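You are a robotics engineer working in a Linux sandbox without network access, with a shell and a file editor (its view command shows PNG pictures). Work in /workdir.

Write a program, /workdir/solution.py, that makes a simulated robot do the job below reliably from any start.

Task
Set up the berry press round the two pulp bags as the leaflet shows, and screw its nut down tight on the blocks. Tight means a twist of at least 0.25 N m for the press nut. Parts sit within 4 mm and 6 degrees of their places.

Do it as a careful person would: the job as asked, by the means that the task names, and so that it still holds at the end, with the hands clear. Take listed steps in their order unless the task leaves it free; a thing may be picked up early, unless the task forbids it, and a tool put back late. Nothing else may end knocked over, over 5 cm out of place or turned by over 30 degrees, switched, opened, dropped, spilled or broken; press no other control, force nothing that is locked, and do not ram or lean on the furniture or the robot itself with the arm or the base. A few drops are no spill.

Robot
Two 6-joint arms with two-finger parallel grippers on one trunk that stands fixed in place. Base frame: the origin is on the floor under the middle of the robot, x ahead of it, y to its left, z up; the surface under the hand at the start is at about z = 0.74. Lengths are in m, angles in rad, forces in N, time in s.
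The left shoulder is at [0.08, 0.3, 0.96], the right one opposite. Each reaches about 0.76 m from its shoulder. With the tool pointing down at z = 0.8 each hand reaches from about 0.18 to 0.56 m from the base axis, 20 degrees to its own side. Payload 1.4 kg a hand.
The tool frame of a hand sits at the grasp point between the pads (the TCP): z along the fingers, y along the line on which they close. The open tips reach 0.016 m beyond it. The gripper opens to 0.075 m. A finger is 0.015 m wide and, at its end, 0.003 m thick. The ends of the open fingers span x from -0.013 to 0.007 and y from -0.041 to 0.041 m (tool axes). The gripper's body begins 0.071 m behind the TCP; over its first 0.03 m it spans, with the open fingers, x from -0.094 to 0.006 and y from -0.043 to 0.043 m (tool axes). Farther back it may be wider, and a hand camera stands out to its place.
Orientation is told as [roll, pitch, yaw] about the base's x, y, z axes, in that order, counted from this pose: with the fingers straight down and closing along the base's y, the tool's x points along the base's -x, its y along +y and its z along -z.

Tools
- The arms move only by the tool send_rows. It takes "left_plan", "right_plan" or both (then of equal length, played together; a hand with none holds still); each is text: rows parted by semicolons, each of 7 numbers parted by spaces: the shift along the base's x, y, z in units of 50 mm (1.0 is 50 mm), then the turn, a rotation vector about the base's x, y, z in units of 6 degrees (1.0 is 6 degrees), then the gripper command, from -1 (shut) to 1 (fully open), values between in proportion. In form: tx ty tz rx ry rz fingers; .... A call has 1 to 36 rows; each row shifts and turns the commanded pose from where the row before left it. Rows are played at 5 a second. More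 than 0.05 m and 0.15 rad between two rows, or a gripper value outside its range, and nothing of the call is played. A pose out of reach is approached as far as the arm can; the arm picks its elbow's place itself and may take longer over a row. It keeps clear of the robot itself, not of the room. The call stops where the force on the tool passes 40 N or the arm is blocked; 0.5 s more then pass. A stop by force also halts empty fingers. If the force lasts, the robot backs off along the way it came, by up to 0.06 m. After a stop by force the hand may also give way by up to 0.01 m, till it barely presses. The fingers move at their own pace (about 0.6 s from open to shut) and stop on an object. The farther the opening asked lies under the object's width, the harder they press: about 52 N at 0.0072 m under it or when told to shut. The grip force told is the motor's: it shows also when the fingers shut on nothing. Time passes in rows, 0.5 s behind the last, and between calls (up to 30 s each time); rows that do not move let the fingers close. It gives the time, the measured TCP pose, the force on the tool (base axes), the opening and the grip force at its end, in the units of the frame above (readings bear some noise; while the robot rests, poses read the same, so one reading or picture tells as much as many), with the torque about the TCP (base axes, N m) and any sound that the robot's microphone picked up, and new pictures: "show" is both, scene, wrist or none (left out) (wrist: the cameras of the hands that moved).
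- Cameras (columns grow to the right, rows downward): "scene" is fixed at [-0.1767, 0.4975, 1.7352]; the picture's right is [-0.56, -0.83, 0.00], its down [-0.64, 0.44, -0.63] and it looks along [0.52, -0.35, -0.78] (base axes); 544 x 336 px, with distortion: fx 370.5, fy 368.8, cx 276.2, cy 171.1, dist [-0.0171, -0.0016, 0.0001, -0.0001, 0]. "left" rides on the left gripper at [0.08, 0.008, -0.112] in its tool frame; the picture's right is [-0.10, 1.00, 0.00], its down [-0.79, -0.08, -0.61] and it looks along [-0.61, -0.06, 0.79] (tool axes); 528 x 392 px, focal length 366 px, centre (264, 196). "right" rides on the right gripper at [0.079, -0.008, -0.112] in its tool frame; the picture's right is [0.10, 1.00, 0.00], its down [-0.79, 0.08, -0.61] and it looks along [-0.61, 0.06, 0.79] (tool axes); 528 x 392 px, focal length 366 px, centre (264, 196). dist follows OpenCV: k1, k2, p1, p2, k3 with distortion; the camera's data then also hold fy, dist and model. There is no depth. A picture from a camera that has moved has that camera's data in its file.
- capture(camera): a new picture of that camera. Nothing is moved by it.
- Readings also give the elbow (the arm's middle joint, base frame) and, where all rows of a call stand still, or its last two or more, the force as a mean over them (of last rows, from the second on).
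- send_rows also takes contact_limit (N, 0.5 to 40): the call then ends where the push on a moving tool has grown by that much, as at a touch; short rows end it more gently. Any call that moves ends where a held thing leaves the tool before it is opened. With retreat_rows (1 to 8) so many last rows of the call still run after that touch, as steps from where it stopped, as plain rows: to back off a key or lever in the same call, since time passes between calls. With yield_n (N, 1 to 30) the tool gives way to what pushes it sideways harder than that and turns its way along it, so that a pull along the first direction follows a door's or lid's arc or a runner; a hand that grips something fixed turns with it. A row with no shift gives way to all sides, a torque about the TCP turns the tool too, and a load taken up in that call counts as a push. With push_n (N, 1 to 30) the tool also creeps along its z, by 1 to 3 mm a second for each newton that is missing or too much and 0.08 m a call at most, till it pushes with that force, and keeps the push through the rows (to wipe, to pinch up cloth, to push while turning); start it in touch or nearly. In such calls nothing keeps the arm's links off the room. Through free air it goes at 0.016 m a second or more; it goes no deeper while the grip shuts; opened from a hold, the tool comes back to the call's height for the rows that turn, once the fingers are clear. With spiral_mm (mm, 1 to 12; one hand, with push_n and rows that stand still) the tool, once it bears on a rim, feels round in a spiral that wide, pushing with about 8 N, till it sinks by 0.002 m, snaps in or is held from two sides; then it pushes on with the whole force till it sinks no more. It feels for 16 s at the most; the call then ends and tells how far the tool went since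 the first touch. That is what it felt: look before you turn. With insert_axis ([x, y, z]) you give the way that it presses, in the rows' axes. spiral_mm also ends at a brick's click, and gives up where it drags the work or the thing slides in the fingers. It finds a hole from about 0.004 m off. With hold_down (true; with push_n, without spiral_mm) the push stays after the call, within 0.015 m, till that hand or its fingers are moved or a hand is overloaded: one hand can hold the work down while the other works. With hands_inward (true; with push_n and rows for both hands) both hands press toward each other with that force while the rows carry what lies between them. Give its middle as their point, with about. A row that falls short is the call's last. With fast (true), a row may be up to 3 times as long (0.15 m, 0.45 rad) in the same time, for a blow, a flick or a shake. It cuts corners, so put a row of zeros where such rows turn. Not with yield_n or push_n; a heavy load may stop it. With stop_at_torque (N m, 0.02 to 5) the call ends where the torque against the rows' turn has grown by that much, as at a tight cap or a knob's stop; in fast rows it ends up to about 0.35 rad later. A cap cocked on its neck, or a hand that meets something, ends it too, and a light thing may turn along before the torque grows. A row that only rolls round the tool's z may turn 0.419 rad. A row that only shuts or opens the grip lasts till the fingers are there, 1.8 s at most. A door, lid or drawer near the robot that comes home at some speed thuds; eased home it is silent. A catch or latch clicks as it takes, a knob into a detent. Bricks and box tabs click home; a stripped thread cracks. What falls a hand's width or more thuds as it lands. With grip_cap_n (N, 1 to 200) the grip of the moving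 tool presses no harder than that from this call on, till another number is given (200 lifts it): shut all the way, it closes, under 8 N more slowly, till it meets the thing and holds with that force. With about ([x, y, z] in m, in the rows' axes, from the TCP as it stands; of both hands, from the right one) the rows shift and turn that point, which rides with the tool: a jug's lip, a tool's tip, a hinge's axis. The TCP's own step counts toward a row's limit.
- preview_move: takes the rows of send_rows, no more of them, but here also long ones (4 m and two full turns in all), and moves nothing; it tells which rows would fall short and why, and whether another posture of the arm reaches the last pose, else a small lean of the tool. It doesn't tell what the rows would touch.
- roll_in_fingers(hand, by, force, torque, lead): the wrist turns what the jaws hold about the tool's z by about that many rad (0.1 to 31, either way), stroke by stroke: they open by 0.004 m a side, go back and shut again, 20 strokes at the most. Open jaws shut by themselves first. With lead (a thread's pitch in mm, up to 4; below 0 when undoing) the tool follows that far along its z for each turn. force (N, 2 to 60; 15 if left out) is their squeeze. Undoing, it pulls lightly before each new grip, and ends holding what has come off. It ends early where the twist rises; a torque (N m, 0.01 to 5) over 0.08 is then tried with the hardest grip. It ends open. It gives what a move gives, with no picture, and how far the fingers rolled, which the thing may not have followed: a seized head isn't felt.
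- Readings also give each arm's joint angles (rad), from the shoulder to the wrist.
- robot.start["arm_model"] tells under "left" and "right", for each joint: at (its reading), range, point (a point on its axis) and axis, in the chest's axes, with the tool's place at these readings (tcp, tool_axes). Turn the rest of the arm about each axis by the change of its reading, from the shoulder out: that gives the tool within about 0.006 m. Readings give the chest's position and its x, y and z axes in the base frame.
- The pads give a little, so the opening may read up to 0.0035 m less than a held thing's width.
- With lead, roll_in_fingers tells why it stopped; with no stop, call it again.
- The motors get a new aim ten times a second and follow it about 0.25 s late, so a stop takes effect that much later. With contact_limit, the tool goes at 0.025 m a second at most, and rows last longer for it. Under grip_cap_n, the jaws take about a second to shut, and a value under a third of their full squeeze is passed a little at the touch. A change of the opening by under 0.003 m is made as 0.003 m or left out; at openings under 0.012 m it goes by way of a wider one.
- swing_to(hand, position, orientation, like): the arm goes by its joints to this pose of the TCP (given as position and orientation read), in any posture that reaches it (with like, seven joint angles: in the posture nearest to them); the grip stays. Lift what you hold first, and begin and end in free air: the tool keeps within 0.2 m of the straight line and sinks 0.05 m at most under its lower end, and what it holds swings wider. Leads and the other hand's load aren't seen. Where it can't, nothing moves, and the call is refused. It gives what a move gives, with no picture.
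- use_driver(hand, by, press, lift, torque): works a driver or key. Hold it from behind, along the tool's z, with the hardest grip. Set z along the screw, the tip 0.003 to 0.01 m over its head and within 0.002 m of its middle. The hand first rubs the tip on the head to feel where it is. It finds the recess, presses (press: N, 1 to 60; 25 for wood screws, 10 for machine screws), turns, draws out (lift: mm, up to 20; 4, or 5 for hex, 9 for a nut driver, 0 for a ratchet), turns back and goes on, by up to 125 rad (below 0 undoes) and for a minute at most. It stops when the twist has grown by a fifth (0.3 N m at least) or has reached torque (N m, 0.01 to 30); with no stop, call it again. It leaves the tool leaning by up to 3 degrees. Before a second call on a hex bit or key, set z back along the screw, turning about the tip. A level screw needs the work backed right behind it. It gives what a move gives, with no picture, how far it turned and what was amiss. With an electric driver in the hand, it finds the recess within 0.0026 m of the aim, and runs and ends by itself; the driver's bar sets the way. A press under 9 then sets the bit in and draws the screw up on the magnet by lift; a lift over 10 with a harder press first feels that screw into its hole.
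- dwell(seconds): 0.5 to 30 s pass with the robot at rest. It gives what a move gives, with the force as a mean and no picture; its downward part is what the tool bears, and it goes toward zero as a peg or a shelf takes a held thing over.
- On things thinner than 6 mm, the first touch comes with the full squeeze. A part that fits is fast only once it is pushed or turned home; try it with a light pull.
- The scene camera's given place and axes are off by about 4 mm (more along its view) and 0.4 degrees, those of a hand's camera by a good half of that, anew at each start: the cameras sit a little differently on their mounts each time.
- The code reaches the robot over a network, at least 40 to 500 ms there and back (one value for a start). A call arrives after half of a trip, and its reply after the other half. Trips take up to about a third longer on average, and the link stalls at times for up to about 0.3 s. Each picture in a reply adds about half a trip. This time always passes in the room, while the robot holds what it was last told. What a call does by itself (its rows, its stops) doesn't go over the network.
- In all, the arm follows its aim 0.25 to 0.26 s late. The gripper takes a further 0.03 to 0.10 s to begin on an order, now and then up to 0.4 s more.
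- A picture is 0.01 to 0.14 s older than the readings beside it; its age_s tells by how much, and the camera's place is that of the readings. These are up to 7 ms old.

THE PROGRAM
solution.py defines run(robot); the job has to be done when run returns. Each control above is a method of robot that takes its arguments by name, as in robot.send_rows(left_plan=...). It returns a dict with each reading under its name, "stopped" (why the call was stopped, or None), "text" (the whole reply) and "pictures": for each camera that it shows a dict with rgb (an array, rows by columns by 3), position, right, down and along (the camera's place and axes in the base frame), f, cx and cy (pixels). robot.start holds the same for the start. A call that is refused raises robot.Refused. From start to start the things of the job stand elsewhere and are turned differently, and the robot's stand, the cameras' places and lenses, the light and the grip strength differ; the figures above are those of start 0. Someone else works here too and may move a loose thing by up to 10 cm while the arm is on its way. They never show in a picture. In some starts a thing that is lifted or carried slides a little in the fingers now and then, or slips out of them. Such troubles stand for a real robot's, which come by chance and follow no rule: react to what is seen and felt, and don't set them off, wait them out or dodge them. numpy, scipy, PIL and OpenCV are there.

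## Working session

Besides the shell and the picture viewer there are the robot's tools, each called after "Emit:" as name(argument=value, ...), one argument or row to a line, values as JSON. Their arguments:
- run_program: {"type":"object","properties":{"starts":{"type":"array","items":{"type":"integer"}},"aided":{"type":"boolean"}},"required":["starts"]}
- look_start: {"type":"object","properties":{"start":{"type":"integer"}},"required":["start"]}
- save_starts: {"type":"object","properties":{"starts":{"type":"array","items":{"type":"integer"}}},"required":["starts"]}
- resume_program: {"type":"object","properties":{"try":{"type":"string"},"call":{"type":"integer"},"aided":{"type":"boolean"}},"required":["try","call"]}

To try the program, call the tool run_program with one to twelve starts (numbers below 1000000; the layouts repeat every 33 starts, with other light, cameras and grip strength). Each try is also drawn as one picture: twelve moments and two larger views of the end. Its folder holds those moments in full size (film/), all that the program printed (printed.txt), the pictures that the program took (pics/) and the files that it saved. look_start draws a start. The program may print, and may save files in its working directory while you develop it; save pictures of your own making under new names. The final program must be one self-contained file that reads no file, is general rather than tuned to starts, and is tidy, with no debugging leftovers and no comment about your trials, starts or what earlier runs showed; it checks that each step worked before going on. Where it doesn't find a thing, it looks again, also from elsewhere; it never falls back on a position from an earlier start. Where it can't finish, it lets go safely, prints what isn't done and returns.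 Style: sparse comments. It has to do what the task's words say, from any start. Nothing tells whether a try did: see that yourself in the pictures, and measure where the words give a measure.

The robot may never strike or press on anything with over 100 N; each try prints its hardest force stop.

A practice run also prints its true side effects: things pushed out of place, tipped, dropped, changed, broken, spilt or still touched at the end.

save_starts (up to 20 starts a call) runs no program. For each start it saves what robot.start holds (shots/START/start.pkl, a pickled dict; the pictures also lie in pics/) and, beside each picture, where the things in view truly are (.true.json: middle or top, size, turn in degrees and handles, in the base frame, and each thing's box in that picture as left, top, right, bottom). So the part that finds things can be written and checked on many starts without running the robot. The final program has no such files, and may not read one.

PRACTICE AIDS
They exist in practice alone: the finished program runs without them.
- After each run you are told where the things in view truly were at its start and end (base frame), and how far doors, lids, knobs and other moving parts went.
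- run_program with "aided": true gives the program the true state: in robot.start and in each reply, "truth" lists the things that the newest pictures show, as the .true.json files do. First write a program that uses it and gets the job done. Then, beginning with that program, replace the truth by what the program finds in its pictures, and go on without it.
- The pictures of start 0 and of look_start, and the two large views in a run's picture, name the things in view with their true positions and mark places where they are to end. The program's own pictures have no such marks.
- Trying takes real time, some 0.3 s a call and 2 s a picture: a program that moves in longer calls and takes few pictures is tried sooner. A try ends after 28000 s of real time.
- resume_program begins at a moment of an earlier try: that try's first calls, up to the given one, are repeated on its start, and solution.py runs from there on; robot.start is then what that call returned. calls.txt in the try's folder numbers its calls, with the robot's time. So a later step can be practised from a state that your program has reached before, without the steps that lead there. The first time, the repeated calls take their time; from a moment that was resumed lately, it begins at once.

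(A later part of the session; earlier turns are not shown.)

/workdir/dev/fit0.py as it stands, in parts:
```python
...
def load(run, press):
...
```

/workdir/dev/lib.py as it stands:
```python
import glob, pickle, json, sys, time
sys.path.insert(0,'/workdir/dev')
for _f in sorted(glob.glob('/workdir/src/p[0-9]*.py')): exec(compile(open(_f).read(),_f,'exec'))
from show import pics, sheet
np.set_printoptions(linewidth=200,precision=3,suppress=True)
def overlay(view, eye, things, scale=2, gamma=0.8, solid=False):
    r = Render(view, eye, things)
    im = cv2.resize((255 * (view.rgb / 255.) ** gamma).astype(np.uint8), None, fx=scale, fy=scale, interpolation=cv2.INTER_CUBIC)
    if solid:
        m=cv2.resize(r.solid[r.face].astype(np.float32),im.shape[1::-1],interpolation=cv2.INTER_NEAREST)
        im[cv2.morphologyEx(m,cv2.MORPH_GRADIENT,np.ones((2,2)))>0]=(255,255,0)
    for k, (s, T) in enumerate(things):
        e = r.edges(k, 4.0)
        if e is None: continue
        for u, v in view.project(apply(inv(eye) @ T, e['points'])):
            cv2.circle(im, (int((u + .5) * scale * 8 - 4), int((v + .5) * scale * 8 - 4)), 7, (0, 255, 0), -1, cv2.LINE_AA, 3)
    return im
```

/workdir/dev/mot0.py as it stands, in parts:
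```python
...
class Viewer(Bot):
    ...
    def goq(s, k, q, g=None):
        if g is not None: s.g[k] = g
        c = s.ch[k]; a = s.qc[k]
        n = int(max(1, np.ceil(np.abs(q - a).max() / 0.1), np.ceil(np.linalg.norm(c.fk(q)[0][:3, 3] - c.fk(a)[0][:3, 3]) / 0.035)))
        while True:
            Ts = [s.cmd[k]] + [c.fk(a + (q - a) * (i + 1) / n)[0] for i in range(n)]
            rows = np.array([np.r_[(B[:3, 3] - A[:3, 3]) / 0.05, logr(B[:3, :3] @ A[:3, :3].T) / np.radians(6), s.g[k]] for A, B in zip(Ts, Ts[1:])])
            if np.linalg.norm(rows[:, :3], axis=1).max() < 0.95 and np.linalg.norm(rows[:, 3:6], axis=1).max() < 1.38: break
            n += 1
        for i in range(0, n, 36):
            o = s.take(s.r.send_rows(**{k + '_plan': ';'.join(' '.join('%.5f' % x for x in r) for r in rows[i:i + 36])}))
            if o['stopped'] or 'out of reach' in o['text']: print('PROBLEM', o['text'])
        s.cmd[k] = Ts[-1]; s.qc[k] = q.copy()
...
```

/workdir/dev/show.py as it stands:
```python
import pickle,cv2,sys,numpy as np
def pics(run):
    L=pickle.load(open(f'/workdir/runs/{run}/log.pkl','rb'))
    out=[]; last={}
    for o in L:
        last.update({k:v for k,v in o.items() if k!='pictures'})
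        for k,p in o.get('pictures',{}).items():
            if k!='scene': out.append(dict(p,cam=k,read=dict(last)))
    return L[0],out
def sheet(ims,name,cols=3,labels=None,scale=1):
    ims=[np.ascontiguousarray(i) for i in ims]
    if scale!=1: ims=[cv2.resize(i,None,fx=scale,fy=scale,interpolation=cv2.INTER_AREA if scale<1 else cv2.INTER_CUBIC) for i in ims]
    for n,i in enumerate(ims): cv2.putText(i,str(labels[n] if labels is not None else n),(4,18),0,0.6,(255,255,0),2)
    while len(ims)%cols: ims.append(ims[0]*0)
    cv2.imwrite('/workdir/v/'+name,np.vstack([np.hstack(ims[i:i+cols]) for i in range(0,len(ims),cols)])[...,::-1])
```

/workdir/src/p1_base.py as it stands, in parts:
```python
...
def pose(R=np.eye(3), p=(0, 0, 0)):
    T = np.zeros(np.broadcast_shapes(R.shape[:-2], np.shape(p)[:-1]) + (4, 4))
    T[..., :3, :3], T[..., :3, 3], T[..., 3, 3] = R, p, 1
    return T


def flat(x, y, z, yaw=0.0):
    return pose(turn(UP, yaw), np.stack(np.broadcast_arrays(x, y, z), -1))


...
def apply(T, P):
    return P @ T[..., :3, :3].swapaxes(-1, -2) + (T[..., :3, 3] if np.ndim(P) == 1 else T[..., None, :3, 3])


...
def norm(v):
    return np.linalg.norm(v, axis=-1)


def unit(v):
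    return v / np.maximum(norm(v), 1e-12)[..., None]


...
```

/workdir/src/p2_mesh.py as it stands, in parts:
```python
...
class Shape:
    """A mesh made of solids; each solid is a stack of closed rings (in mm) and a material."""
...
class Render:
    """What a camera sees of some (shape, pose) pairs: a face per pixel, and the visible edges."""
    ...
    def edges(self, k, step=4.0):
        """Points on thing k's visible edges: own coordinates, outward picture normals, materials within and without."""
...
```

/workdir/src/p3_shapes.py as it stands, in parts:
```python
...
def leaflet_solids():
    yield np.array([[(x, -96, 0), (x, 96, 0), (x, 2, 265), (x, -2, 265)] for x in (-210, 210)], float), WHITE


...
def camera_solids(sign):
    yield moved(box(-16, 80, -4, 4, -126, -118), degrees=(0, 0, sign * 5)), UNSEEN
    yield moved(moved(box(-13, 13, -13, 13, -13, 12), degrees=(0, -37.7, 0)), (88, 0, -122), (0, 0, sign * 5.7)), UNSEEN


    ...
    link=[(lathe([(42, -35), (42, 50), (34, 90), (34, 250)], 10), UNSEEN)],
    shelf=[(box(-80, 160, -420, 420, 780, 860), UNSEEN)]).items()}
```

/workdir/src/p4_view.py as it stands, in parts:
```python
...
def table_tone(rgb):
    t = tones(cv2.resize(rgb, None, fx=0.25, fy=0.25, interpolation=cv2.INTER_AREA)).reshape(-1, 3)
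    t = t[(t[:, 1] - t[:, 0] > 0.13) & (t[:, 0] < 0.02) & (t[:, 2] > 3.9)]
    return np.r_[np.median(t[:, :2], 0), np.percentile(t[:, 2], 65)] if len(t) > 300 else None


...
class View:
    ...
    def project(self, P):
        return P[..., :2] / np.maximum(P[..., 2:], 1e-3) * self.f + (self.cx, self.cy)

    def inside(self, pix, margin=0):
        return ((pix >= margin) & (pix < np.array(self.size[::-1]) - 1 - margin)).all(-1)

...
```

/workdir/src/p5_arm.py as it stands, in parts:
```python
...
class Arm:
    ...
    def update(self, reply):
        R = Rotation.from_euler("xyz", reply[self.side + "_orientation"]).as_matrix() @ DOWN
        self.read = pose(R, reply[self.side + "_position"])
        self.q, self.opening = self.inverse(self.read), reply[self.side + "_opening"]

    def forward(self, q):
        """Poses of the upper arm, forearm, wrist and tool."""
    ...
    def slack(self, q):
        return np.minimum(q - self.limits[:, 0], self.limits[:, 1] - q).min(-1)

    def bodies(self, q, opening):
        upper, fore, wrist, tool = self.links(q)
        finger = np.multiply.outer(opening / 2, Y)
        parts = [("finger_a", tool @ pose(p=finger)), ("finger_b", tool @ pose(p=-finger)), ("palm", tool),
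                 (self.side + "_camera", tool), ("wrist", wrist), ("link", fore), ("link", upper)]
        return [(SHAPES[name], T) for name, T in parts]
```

View /workdir/v/a.png

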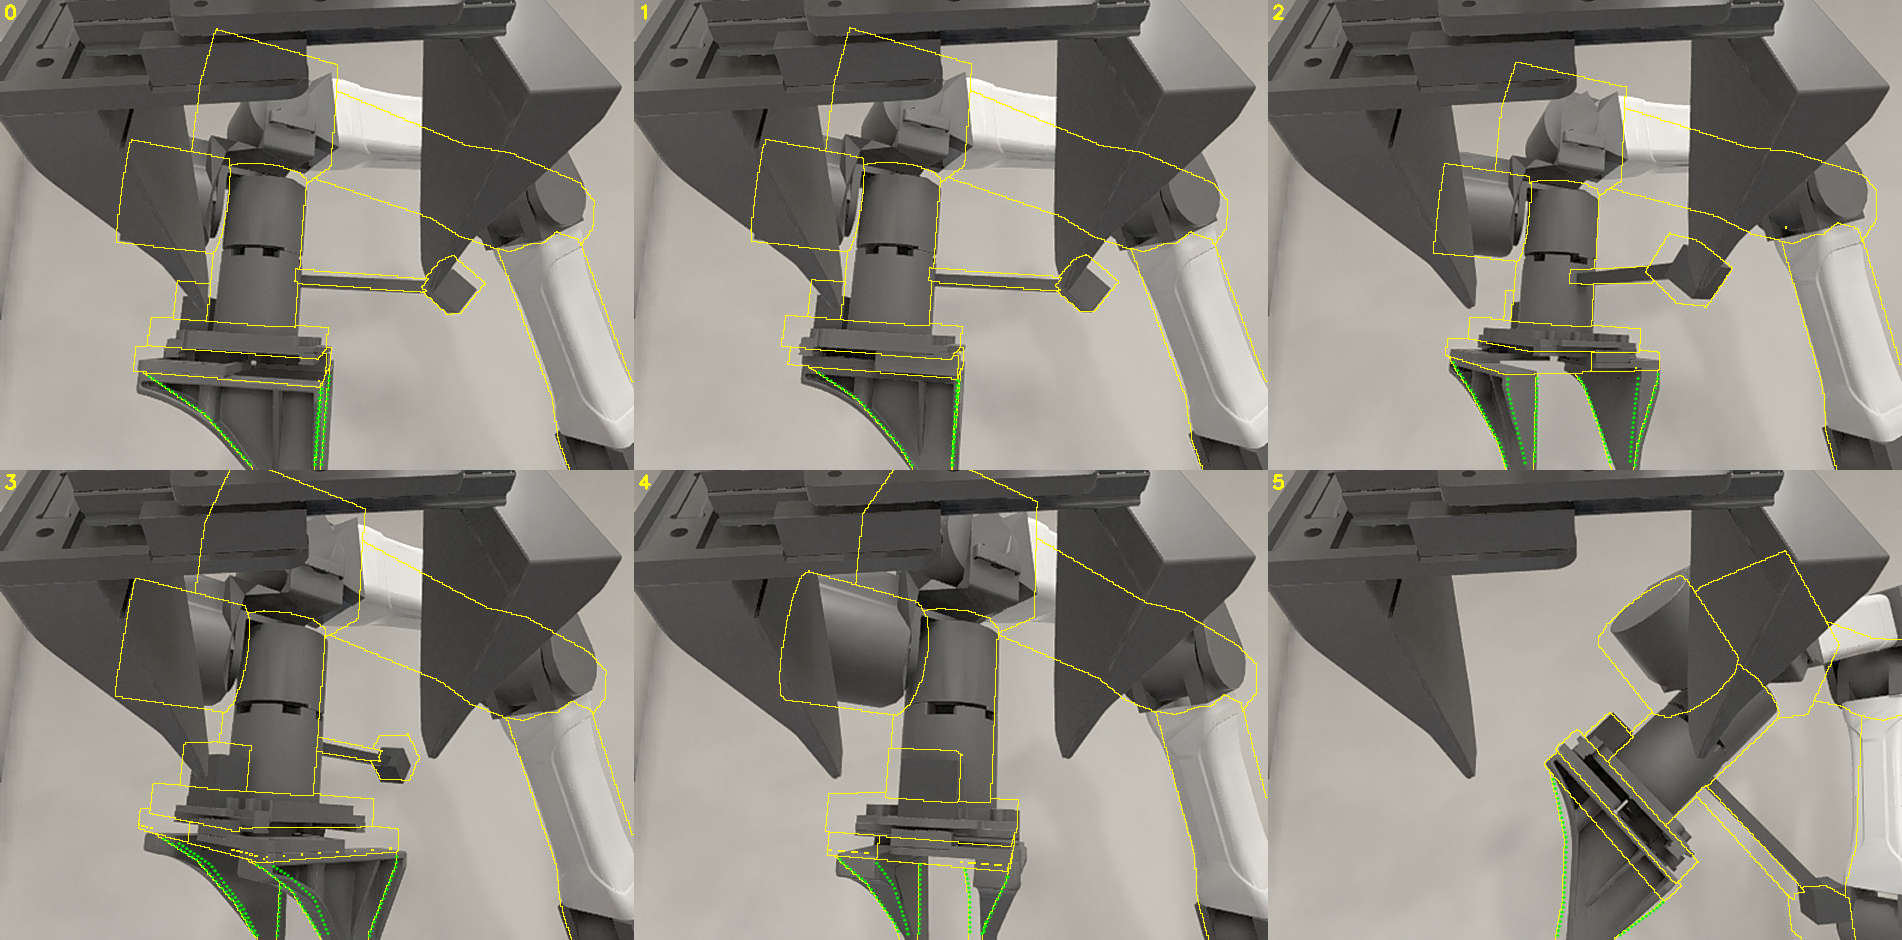

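```bash
cd /workdir/dev; sed -i 's/box(-13, 13, -13, 13, -13, 12)/box(-11, 11, -11, 11, -11, 11)/' ../src/p3_shapes.py; cat > t2.py <<'EOF'
from lib import *
ims=[]
B=eval(sys.argv[1])
for i in (5,28,27,7,13,23):
    d=pickle.load(open(f'/workdir/shots/{i}/start.pkl','rb')); p=d['pictures']['scene']
    im=cv2.resize((255*(p['rgb']/255.)**.6).astype(np.uint8),None,fx=1.2,fy=1.2)
    R=np.array([p['right'],p['down'],p['along']]); K=np.array([[p['f'],0,p['cx']],[0,p['fy'],p['cy']],[0,0,1]])
    for b in B:
      S=Shape([(box(*b),0)])
      for e in S.edges[S.sharp]:
        P=np.linspace(*S.verts[e[:2]],30); C=(P-p['position'])@R.T
        uv=cv2.projectPoints(C,np.zeros(3),np.zeros(3),K,np.array(p['dist']))[0].reshape(-1,2)*1.2
        for u in uv[C[:,2]>0.1]: cv2.circle(im,tuple(np.clip(u,-999,9999).astype(int).tolist()),1,(255,255,0),-1)
    ims.append(im)
sheet(ims,'a.png',3)
EOF
python t2.py "[(-80,160,-420,420,780,860)]"
```

```text
(no output)
```

View /workdir/v/a.png

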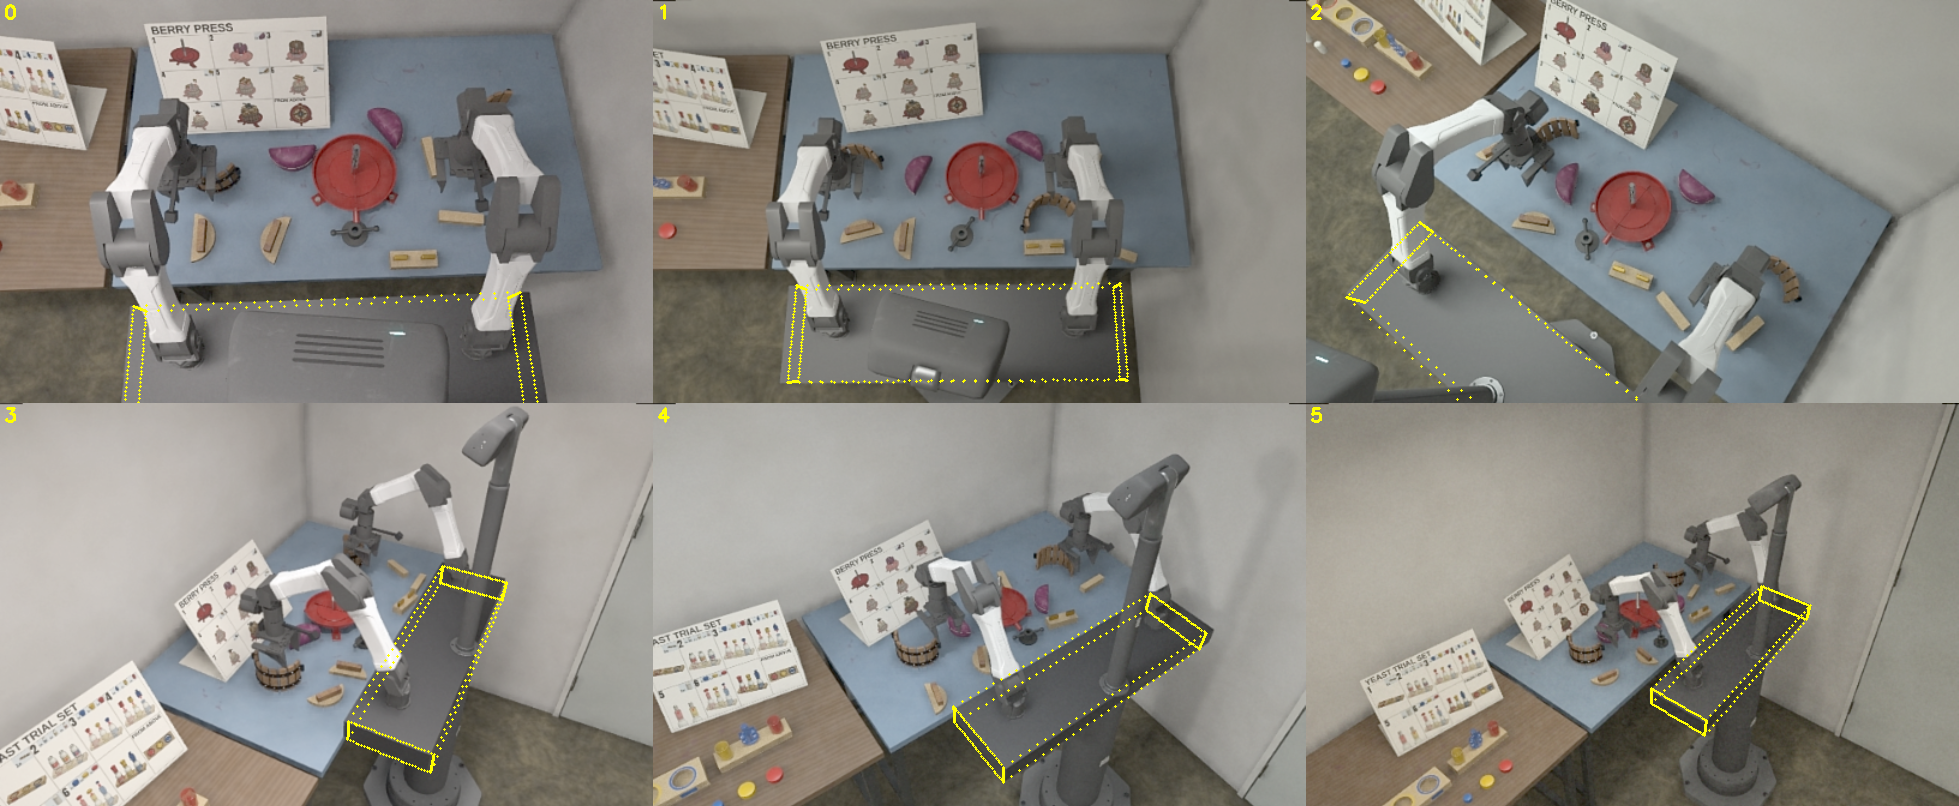

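```bash
cd /workdir/dev; cat > t2.py <<'EOF'
from lib import *
ims=[]
B=eval(sys.argv[1]); top=float(sys.argv[2])
for i in (5,28,27,7,13,23):
    d=pickle.load(open(f'/workdir/shots/{i}/start.pkl','rb')); p=d['pictures']['scene']
    t=[a for a in json.load(open(f'/workdir/shots/{i}/pics/000_scene.true.json'))['things'] if a['name']=='leaflet'][0]; print(t)
    im=cv2.resize((255*(p['rgb']/255.)**.9).astype(np.uint8),None,fx=1.2,fy=1.2)
    R=np.array([p['right'],p['down'],p['along']]); K=np.array([[p['f'],0,p['cx']],[0,p['fy'],p['cy']],[0,0,1]])
    Lf=Shape([(np.array([[(x, -96, 0), (x, 96, 0), (x, top+2, 265), (x, top-2, 265)] for x in (-210, 210)], float),0)])
    for S,T in [(Shape([(box(*B),0)]),pose()),(Lf,flat(*t['centre'][:2],TABLE,t['yaw']*DEG))]:
      for e in S.edges[S.sharp]:
        P=apply(T,np.linspace(*S.verts[e[:2]],12)); C=(P-p['position'])@R.T
        uv=cv2.projectPoints(C,np.zeros(3),np.zeros(3),K,np.array(p['dist']))[0].reshape(-1,2)*1.2
        for u in uv[C[:,2]>0.1]: cv2.circle(im,tuple(np.clip(u,-999,9999).astype(int).tolist()),1,(255,0,0),-1)
    ims.append(im)
sheet(ims,'a.png',3)
EOF
python t2.py "(-80,160,-430,430,850,890)" 10
```

```text
{'name': 'leaflet', 'centre': [0.735, 0.197, 0.873], 'size': [0.42, 0.193, 0.265], 'yaw': -89.0, 'tilt': 0, 'foot_top_z': [0.74, 1.005], 'box': [120, 13, 275, 112]}
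{'name': 'leaflet', 'centre': [0.774, 0.146, 0.873], 'size': [0.42, 0.193, 0.265], 'yaw': -82.0, 'tilt': 0, 'foot_top_z': [0.74, 1.005], 'box': [139, 19, 275, 111]}
{'name': 'leaflet', 'centre': [0.803, 0.337, 0.873], 'size': [0.42, 0.193, 0.265], 'yaw': -87.0, 'tilt': 0, 'foot_top_z': [0.74, 1.005], 'box': [190, -3, 310, 125]}
{'name': 'leaflet', 'centre': [0.7, 0.162, 0.873], 'size': [0.42, 0.193, 0.265], 'yaw': -90.0, 'tilt': 0, 'foot_top_z': [0.74, 1.005], 'box': [145, 113, 244, 232]}
{'name': 'leaflet', 'centre': [0.76, 0.3, 0.873], 'size': [0.42, 0.193, 0.265], 'yaw': -82.0, 'tilt': 0, 'foot_top_z': [0.74, 1.005], 'box': [147, 97, 254, 203]}
{'name': 'leaflet', 'centre': [0.817, 0.3, 0.873], 'size': [0.42, 0.193, 0.265], 'yaw': -84.0, 'tilt': 0, 'foot_top_z': [0.74, 1.005], 'box': [165, 125, 243, 214]}
```

View /workdir/v/a.png

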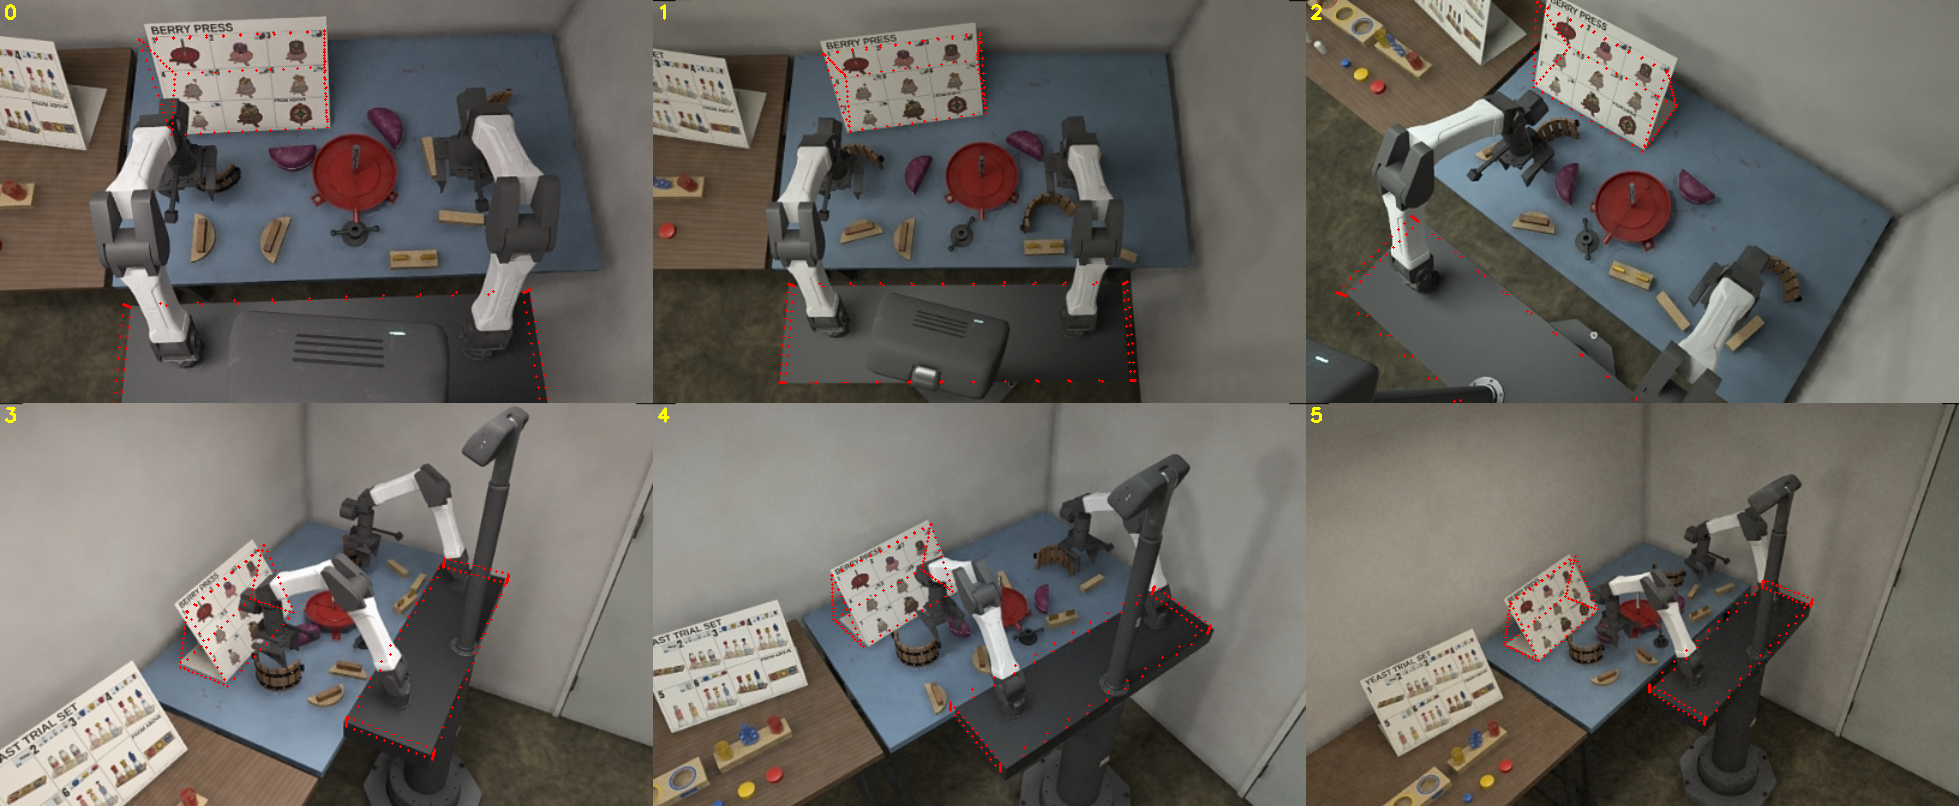

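```bash
cd /workdir/dev; python - <<'EOF'
s=open('../src/p3_shapes.py').read()
s=s.replace("""    yield np.array([[(x, -96, 0), (x, 96, 0), (x, 2, 265), (x, -2, 265)] for x in (-210, 210)], float), WHITE
""","""    yield np.array([[(x, -96, 3), (x, -93, 2), (x, 58, 263), (x, 55, 265)] for x in (-210, 210)], float), WHITE
    yield box(-210, 210, -94, 96, 0, 3), WHITE
""")
s=s.replace("box(-80, 160, -420, 420, 780, 860)","box(-80, 160, -430, 430, 830, 890)")
open('../src/p3_shapes.py','w').write(s)
EOF
cat > surv.py <<'EOF'
from lib import *
s=pickle.load(open('/workdir/shots/0/start.pkl','rb')); a=Arm(s,'left'); rng=np.random.default_rng(int(sys.argv[1])); K=int(sys.argv[2])
v=View(s['pictures']['left'],np.array([-.17,.14,4.8]))
free=Render(v,a.eye(a.q),a.bodies(a.q,0.0)[:3]).face<0
free=cv2.erode(free.astype(np.uint8),np.ones((15,15)),borderValue=0)>0
lo=np.array([-1.0,-0.9,0.8,-0.2,0.6,-1.8]); hi=np.array([0.6,0.9,2.3,1.4,2.55,1.8])
Q=rng.uniform(lo,hi,(60000,6)); ok=a.slack(Q)>0.12
for S,T in a.bodies(Q,np.zeros(len(Q)))[:5]:
    P=apply(T,np.array(list(itertools.product(*zip(S.lo,S.hi)))))
    ok&=(P[...,2].min(1)>0.985)&(P[...,0].max(1)<0.57)&(P[...,0].min(1)>0.13)&(P[...,1].min(1)>0.04)&(P[...,1].max(1)<0.43)
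Q=Q[ok]; E=a.eye(Q); ok=(E[:,2,2]<-0.55)&(E[:,2,3]<1.25); Q=Q[ok]; E=E[ok]; print(len(Q))
xs,ys=np.arange(0.22,0.9,0.04),np.arange(-0.56,0.57,0.04)
G=np.stack(np.meshgrid(xs,ys,[0.77],indexing='ij'),-1).reshape(-1,3); mir=np.arange(len(G)).reshape(len(xs),-1)[:,::-1].ravel()
C=apply(inv(E),G); pix=v.project(C); vis=v.inside(pix,5)&(C[...,2]>0.05); pi=np.clip(pix.astype(int),0,[527,391]); vis&=free[pi[...,1],pi[...,0]]
d=G-E[:,None,:3,3]; dist=norm(d); d=unit(d); w=vis*np.clip(0.5/dist,0,1)**2*np.clip(-d[...,2]/0.6,0,1)
I=(w[...,None,None]*(np.eye(3)-d[...,:,None]*d[...,None,:])).astype(np.float32); F=np.diag([1,-1,1]).astype(np.float32)
I=I+F@I[:,mir]@F; W=w+w[:,mir]
imp=np.where(G[:,0]<0.76,1,0.3)*np.where(abs(G[:,1])>0.5,0.5,1); pr=(abs(G[:,0]-0.53)<0.13)&(abs(G[:,1])<0.2)
def score(Is,Ws,own):
    det=np.maximum(np.linalg.det(Is),0); tr=np.trace(Is,axis1=-2,axis2=-1); m=det/(tr*tr/4+1e-3)
    return ((1-np.exp(-m/0.25)+1-np.exp(-Ws/1.2))*imp).sum(-1)/imp.sum()+0.2*(1-np.exp(-own[...,pr]/1.5)).mean(-1)
sel=[]
for it in range(3*K):
    if len(sel)==K: sel.pop(0)
    sc=score(I[sel].sum(0)+I,W[sel].sum(0)+W,w[sel].sum(0)+w); sel.append(int(sc.argmax()))
print(sc.max())
best=min(itertools.permutations(sel),key=lambda p:np.abs(np.diff(np.vstack([a.q,Q[list(p)]]),axis=0)).max(1).sum())
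print(Q[list(best)].round(2).tolist()); print(E[list(best)][:,:3,3],E[list(best)][:,:3,2])
print((vis[sel].sum(0)+vis[sel].sum(0)[mir]).reshape(len(xs),-1)[::-1,14:])
EOF
python surv.py 0 5; python surv.py 1 6
```

```text
403
1.7434954253703354
[[-0.31, -0.49, 2.06, 1.26, 1.4, -1.22], [-0.27, 0.12, 1.45, 1.4, 1.94, 0.15], [-0.19, 0.06, 1.45, 1.24, 1.9, 1.65], [-0.37, -0.37, 1.9, 1.07, 1.33, 1.76], [-0.09, 0.31, 1.26, 1.35, 1.03, 1.73]]
[[0.161 0.16  1.099]
 [0.255 0.252 1.129]
 [0.427 0.329 1.152]
 [0.334 0.331 1.209]
 [0.456 0.395 1.219]] [[ 0.649  0.503 -0.571]
 [ 0.568 -0.594 -0.569]
 [-0.047 -0.832 -0.553]
 [ 0.162 -0.471 -0.867]
 [ 0.058 -0.107 -0.993]]
[[4 4 2 2 4 4 3 3 2 2 2 2 2 1 1]
 [4 4 3 3 4 4 3 3 4 4 4 3 3 1 1]
 [4 4 3 5 5 5 4 4 4 4 4 4 4 2 2]
 [6 5 5 6 5 5 4 4 4 4 4 4 4 3 3]
 [4 5 5 6 6 5 4 4 4 4 5 5 4 3 3]
 [4 5 4 6 6 6 4 4 4 5 5 4 4 4 3]
 [6 5 5 5 5 6 6 5 5 5 5 4 4 4 3]
 [6 6 5 5 5 7 7 5 5 5 5 4 4 4 2]
 [6 5 5 5 6 6 6 5 4 4 4 4 4 3 3]
 [6 5 6 6 6 6 6 4 4 3 2 3 3 3 3]
 [4 4 4 2 4 5 5 4 3 1 2 3 3 3 3]
 [4 4 4 3 3 4 3 3 3 4 3 3 3 3 3]
 [4 4 4 4 3 3 3 3 3 4 4 3 3 3 3]
 [4 4 3 3 4 2 3 3 4 4 4 3 3 3 3]
 [2 3 3 3 4 2 2 4 4 4 3 3 3 3 2]
 [2 2 2 3 4 3 2 2 4 3 3 2 2 2 2]
 [2 2 2 3 2 2 3 3 3 2 2 2 2 1 1]]
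382
1.8213795235904202
[[-0.32, -0.21, 1.8, 1.37, 1.98, 0.04], [-0.08, -0.43, 1.91, 1.28, 1.38, 0.75], [-0.24, -0.47, 2.09, 1.17, 0.93, 1.24], [-0.44, -0.43, 2.01, 0.85, 1.41, 1.8], [-0.26, 0.03, 1.6, 1.24, 0.99, 1.67], [-0.41, 0.51, 0.95, 1.39, 1.56, 1.66]]
[[0.165 0.256 1.124]
 [0.178 0.39  1.148]
 [0.22  0.393 1.188]
 [0.342 0.305 1.197]
 [0.392 0.349 1.224]
 [0.513 0.238 1.163]] [[ 0.566 -0.597 -0.569]
 [ 0.672 -0.356 -0.649]
 [ 0.46  -0.117 -0.88 ]
 [ 0.192 -0.585 -0.788]
 [ 0.134 -0.101 -0.986]
 [-0.119 -0.594 -0.796]]
[[0 2 2 3 4 4 3 3 4 4 4 3 3 3 3]
 [2 1 3 4 5 5 5 4 4 4 4 3 3 3 3]
 [4 3 2 4 5 6 5 5 5 5 5 4 4 4 3]
 [6 5 4 4 5 6 5 5 5 5 5 5 4 4 4]
 [8 7 5 4 4 6 5 5 5 5 5 5 4 5 5]
 [8 6 5 5 4 5 5 5 5 5 5 6 5 5 5]
 [6 6 6 5 5 5 5 5 5 5 6 6 6 5 4]
 [6 5 5 6 5 5 4 5 6 6 6 6 6 5 4]
 [6 5 5 5 6 5 5 5 6 6 6 6 5 3 2]
 [4 6 7 6 5 5 5 4 5 6 5 5 3 3 2]
 [4 4 5 4 5 5 5 3 2 3 3 4 3 3 2]
 [6 4 5 6 6 6 6 4 4 3 3 3 3 3 3]
 [6 5 6 6 6 6 6 4 4 4 3 3 3 3 3]
 [6 5 6 6 6 6 4 3 4 4 3 3 3 3 2]
 [6 6 6 5 5 3 3 4 4 3 3 3 3 3 2]
 [4 4 4 4 4 3 3 4 3 3 3 3 3 3 2]
 [2 3 2 3 2 4 3 4 3 3 3 3 3 2 1]]
```

```bash
cd /workdir/dev; sed -i 's/Q=rng.uniform(lo,hi,(60000,6)); ok=a.slack(Q)>0.12/Q=rng.uniform(lo,hi,(500000,6)); Q=Q[(Q[:,1:4].sum(1)>2.5)\&(Q[:,1:3].sum(1)<1.9)\&(Q[:,1:3].sum(1)>1.2)\&(Q[:,0]>-0.7)\&(Q[:,0]<0.3)]; ok=a.slack(Q)>0.12/; s/>0.985/>0.97/; s/hi=np.array(\[0.6,0.9,2.3,1.4/hi=np.array([0.3,0.9,2.4,1.41/; s/lo=np.array(\[-1.0,-0.9,0.8,-0.2/lo=np.array([-0.7,-0.8,0.8,0.6/; s/Q=Q\[ok\]; E=E\[ok\]/Q=Q[ok][:2500]; E=E[ok][:2500]/' surv.py; python surv.py 2 6
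```

```text
2500
1.8790692372747022
[[0.2, -0.08, 1.71, 1.36, 1.75, 0.61], [-0.17, 0.09, 1.49, 1.37, 0.98, 1.44], [-0.14, -0.21, 1.59, 1.32, 1.48, 1.72], [-0.46, 0.39, 0.99, 1.32, 1.54, 1.77], [-0.42, 0.23, 1.27, 1.36, 1.72, 0.57], [-0.47, -0.11, 1.82, 1.31, 1.31, -1.43]]
[[0.216 0.399 1.114]
 [0.368 0.381 1.228]
 [0.343 0.387 1.226]
 [0.502 0.216 1.208]
 [0.326 0.251 1.135]
 [0.225 0.101 1.086]] [[ 0.663 -0.408 -0.628]
 [ 0.196 -0.106 -0.975]
 [ 0.146 -0.546 -0.825]
 [-0.087 -0.579 -0.811]
 [ 0.402 -0.724 -0.561]
 [ 0.546  0.598 -0.586]]
[[4 4 4 3 4 4 5 5 5 4 5 5 4 2 2]
 [6 5 5 5 5 5 6 6 5 5 5 5 5 4 3]
 [4 5 6 6 5 6 7 6 6 5 5 6 5 4 3]
 [4 5 6 6 7 7 7 6 6 6 6 6 5 4 3]
 [6 5 5 6 8 7 7 6 6 6 6 6 5 4 2]
 [6 6 6 7 7 6 7 6 6 5 5 4 4 3 2]
 [8 7 7 7 7 6 7 6 5 5 5 4 4 3 1]
 [8 8 7 8 5 5 7 6 5 5 4 4 4 2 1]
 [8 8 9 8 6 5 6 5 5 5 4 3 3 2 2]
 [8 6 6 7 7 6 5 6 6 4 4 4 4 3 3]
 [6 5 5 5 5 6 6 5 4 2 3 5 5 3 3]
 [6 6 4 4 5 6 5 4 4 5 4 4 3 3 3]
 [6 6 4 4 4 5 4 4 5 5 3 3 3 3 3]
 [6 5 4 4 4 3 4 5 4 4 3 3 3 3 3]
 [6 4 3 4 4 3 3 4 4 4 4 3 3 3 3]
 [4 3 4 4 3 2 3 4 4 4 3 3 3 3 3]
 [2 3 3 3 2 3 3 3 4 3 3 3 3 3 3]]
```

```bash
cd /workdir/src; cat > p6_drive.py <<'EOF'


# ---------------------------------------------------------------- moving

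WIDEST = 0.075
STICTION = np.array([2, 4.5, 3, 11, 10, 12]) * 1e-3


class Shot:
    """A wrist picture, with how both arms stood when it was taken."""

    def __init__(self, arm, view, arms):
        self.arm, self.view = arm, view
        self.stance = {a: (a.q.copy(), a.opening) for a in arms}
        self.eye = arm.eye(arm.q)


class Driver:
    """Plays joint paths as rows, leading each joint by what its friction takes away."""

    def __init__(self, robot):
        self.robot = robot
        self.arms = [Arm(robot.start, side) for side in SIDES]
        self.tone = {arm: table_tone(robot.start["pictures"][arm.side]["rgb"]) for arm in self.arms}

    def shot(self, arm, picture):
        tone, now = self.tone[arm], table_tone(picture["rgb"])
        if now is not None:
            self.tone[arm] = now if tone is None else np.r_[tone[:2] + np.clip(now - tone, -0.01, 0.01)[:2], now[2]]
        return Shot(arm, View(picture, self.tone[arm]), self.arms)

    def capture(self, arm):
        return self.shot(arm, self.robot.capture(camera=arm.side)["pictures"][arm.side])

    def paced(self, arm, corners, pace):
        """Joint positions, one a row, from where the arm is through the corners, easing in and out."""
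        corners = np.vstack([arm.q, corners])
        fine = np.vstack([np.linspace(a, b, 8, endpoint=False) for a, b in zip(corners, corners[1:])] + [corners[-1]])
        tool = arm.forward(fine)[3]
        step = gap(tool[:-1], tool[1:])
        effort = np.max([norm(step[:, :3]), norm(step[:, 3:]) * 0.28, np.abs(np.diff(fine, axis=0)).max(1) * 0.28], 0)
        along = np.r_[0, np.cumsum(effort + 1e-9)]
        count = math.ceil(along[-1] / pace)
        speed = np.minimum(np.minimum(np.arange(count + 2), np.arange(count + 2)[::-1]) + 1, 3) if count > 2 else np.ones(count)
        at = np.cumsum(speed) / speed.sum() * along[-1]
        return np.array([np.interp(at, along, column) for column in fine.T]).T

    def play(self, paths, hold=2, free=True, look=False, **options):
        """Returns the reply, with "halted" telling whether the paths were cut short, and the pictures as "shots"."""
        length, commands = max(map(len, paths.values())) + hold, {}
        for arm, path in paths.items():
            before = np.vstack([[arm.q] * 4, path])[:len(path)]
            lead = STICTION * np.tanh((path - before) / (0.55 * STICTION + 0.001))
            command = np.clip(path + lead - arm.bias, arm.limits[:, 0] + 0.005, arm.limits[:, 1] - 0.005)
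            commands[arm] = command[np.minimum(np.arange(length), len(path) - 1)]
        reply = self.send(commands, look, **options)
        for arm, path in paths.items():
            if free and not reply["halted"]:
                arm.bias = np.clip(arm.bias + 0.5 * (arm.q - path[-1]), -0.03, 0.03)
        return reply

    def send(self, commands, look=False, **options):
        rows = {}
        for arm, command in commands.items():
            tool = arm.forward(np.vstack([arm.command, command]))[3]
            rows[arm] = gap(tool[:-1], tool[1:])
        split = np.max([np.ceil(np.maximum(norm(r[:, :3]) / 0.049, norm(r[:, 3:]) / 0.148) + 1e-9) for r in rows.values()], 0)
        for arm, r in rows.items():
            r = np.repeat(r / split[:, None], split.astype(int), 0) / np.repeat([0.05, 6 * DEG], 3)
            rows[arm] = [" ".join("%.5f" % v for v in [*row, 2 * arm.asked / WIDEST - 1]) for row in r]
        for first in range(0, int(split.sum()), 36):
            plans = {arm.side + "_plan": ";".join(r[first:first + 36]) for arm, r in rows.items()}
            show = "wrist" if look and first + 36 >= split.sum() else "none"
            reply = dict(self.robot.send_rows(show=show, **plans, **options))
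            reply["halted"] = bool(reply["stopped"]) or "out of reach" in reply["text"]
            if reply["halted"]:
                break
        for arm in self.arms:
            arm.update(reply)
        for arm, command in commands.items():
            arm.command = arm.q - arm.bias if reply["halted"] else command[-1]
        pictures = reply.get("pictures") or {}
        reply["shots"] = [self.shot(arm, pictures[arm.side]) if arm.side in pictures else self.capture(arm)
                          for arm in commands if look]
        return reply

    def jaws(self, arm, opening, rows=2, **options):
        arm.asked = min(opening, WIDEST)
        return self.send({arm: np.array([arm.command] * rows)}, **options)
EOF
cd ..; cat > solution.py <<'EOF'
import sys
sys.path.insert(0, '/workdir/dev')
exec(open('/workdir/dev/lib.py').read())
SURVEY = np.array([[0.2, -0.08, 1.71, 1.36, 1.75, 0.61], [-0.17, 0.09, 1.49, 1.37, 0.98, 1.44], [-0.14, -0.21, 1.59, 1.32, 1.48, 1.72], [-0.46, 0.39, 0.99, 1.32, 1.54, 1.77], [-0.42, 0.23, 1.27, 1.36, 1.72, 0.57], [-0.47, -0.11, 1.82, 1.31, 1.31, -1.43]])
class Tap:
    def __init__(s, r): s.r = r; s.start = r.start; s.log = []
    def __getattr__(s, k):
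        def f(**kw):
            o = getattr(s.r, k)(**kw); s.log.append(o); return o
        return f
def run(robot):
    robot = Tap(robot); d = Driver(robot)
    for a in d.arms: a.asked = 0
    for q in SURVEY:
        goal = {a: q if a.sign > 0 else q * [-1, 1, 1, 1, -1, -1] + [0, 0, 0, 0, math.pi, 0] for a in d.arms}
        r = d.play({a: d.paced(a, [g], 0.035) for a, g in goal.items()}, hold=3, look=True)
        if r['halted']: print(r['text'])
    print([((a.q - g) * 1000).round() for a, g in goal.items()])
    pickle.dump([robot.start] + robot.log, open('log.pkl', 'wb'))
EOF
cd dev; python - <<'EOF'
from lib import *
s=pickle.load(open('/workdir/shots/0/start.pkl','rb')); a=Arm(s,'left')
S=np.array([a.q,[0.2, -0.08, 1.71, 1.36, 1.75, 0.61], [-0.17, 0.09, 1.49, 1.37, 0.98, 1.44], [-0.14, -0.21, 1.59, 1.32, 1.48, 1.72], [-0.46, 0.39, 0.99, 1.32, 1.54, 1.77], [-0.42, 0.23, 1.27, 1.36, 1.72, 0.57], [-0.47, -0.11, 1.82, 1.31, 1.31, -1.43]])
for p,q in zip(S,S[1:]):
    Q=np.linspace(p,q,20); P=np.concatenate([apply(T,S.verts) for S,T in a.bodies(Q,np.zeros(20))[:5]],1); print(P.min((0,1)),P.max((0,1)))
EOF
```

```text
[0.185 0.256 0.869] [0.533 0.414 1.307]
[0.185 0.201 1.006] [0.454 0.441 1.32 ]
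[0.203 0.201 1.08 ] [0.454 0.416 1.373]
[0.203 0.05  1.082] [0.513 0.415 1.379]
[0.297 0.05  1.034] [0.513 0.284 1.359]
[0.183 0.069 0.985] [0.466 0.275 1.338]
```

Emit:
run_program(
  starts=[2,32],
  aided=true,
)

```text
start 2: the program ran to its end; ended at 24 s after 6 calls; force stops 0; side effects: none; picture: runs/010_start2/film.png
truly, at the start (base frame, m): pulp bag middle [0.526, -0.211, 0.771], turned 114.0 degrees; basket half middle [0.72, -0.116, 0.787], turned 87.0 degrees; brass staple middle [0.392, -0.268, 0.766], turned -83.0 degrees; half-round board middle [0.427, 0.126, 0.758], turned 83.0 degrees; press block middle [0.369, -0.387, 0.753], turned -71.0 degrees; pulp bag middle [0.622, 0.169, 0.771], turned 69.0 degrees; basket half middle [0.588, 0.335, 0.787], turned 29.0 degrees; brass staple middle [0.384, -0.203, 0.766], turned -83.0 degrees; half-round board middle [0.428, 0.332, 0.758], turned -47.0 degrees; press block middle [0.5, -0.336, 0.753], turned -115.0 degrees; press nut middle [0.403, 0.001, 0.758], turned 114.0 degrees; staple holder middle [0.388, -0.236, 0.754], turned -83.0 degrees
truly, at the end (base frame, m): pulp bag middle [0.526, -0.211, 0.771], turned 114.0 degrees; basket half middle [0.72, -0.116, 0.787], turned 87.0 degrees; brass staple middle [0.392, -0.268, 0.766], turned -83.0 degrees; half-round board middle [0.427, 0.126, 0.758], turned 83.0 degrees; press block middle [0.369, -0.387, 0.753], turned -71.0 degrees; pulp bag middle [0.622, 0.169, 0.771], turned 69.0 degrees; basket half middle [0.588, 0.335, 0.787], turned 29.0 degrees; brass staple middle [0.384, -0.203, 0.766], turned -83.0 degrees; half-round board middle [0.428, 0.332, 0.758], turned -47.0 degrees; press block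 middle [0.5, -0.336, 0.753], turned -115.0 degrees; press nut middle [0.403, 0.001, 0.758], turned 114.0 degrees; staple holder middle [0.388, -0.236, 0.754], turned -83.0 degrees
[array([ -2.,  -5.,   6., -13.,  -2.,   4.]), array([-2., -5.,  2., -8.,  1., -5.])]

start 32: the program ran to its end; ended at 22 s after 6 calls; force stops 0; side effects: none; picture: runs/010_start32/film.png
truly, at the start (base frame, m): pulp bag middle [0.608, -0.01, 0.771], turned -41.0 degrees; basket half middle [0.525, -0.284, 0.787], turned 4.0 degrees; brass staple middle [0.459, -0.101, 0.766], turned -103.0 degrees; half-round board middle [0.371, 0.327, 0.758], turned -148.0 degrees; press block middle [0.35, -0.272, 0.753], turned 75.0 degrees; pulp bag middle [0.578, 0.317, 0.771], turned 78.0 degrees; basket half middle [0.553, 0.514, 0.787], turned -150.0 degrees; brass staple middle [0.475, -0.036, 0.766], turned -103.0 degrees; half-round board middle [0.396, 0.49, 0.758], turned 86.0 degrees; press block middle [0.427, -0.228, 0.753], turned 109.0 degrees; press nut middle [0.383, 0.128, 0.758], turned -27.0 degrees; staple holder middle [0.467, -0.069, 0.754], turned -103.0 degrees; leaflet middle [0.806, 0.426, 0.873], turned -81.0 degrees
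truly, at the end (base frame, m): pulp bag middle [0.608, -0.01, 0.771], turned -41.0 degrees; basket half middle [0.525, -0.284, 0.787], turned 4.0 degrees; brass staple middle [0.459, -0.101, 0.766], turned -103.0 degrees; half-round board middle [0.371, 0.327, 0.758], turned -148.0 degrees; press block middle [0.35, -0.272, 0.753], turned 75.0 degrees; pulp bag middle [0.578, 0.317, 0.771], turned 78.0 degrees; basket half middle [0.553, 0.514, 0.787], turned -150.0 degrees; half-round board middle [0.396, 0.49, 0.758], turned 86.0 degrees; press block middle [0.427, -0.228, 0.753], turned 109.0 degrees; press nut middle [0.383, 0.128, 0.758], turned -27.0 degrees; staple holder middle [0.467, -0.069, 0.754], turned -103.0 degrees
[array([ -4.,   1.,  -4.,  -5., -10.,  -6.]), array([ 2., -4., -1., -5., -1.,  2.])]
```

```bash
cd /workdir/dev; python - <<'EOF'
from show import *
s,P=pics('010_start2')
sheet([p['rgb'] for p in P[2:]],'a.png',4,scale=0.85)
EOF
```

```text
(no output)
```

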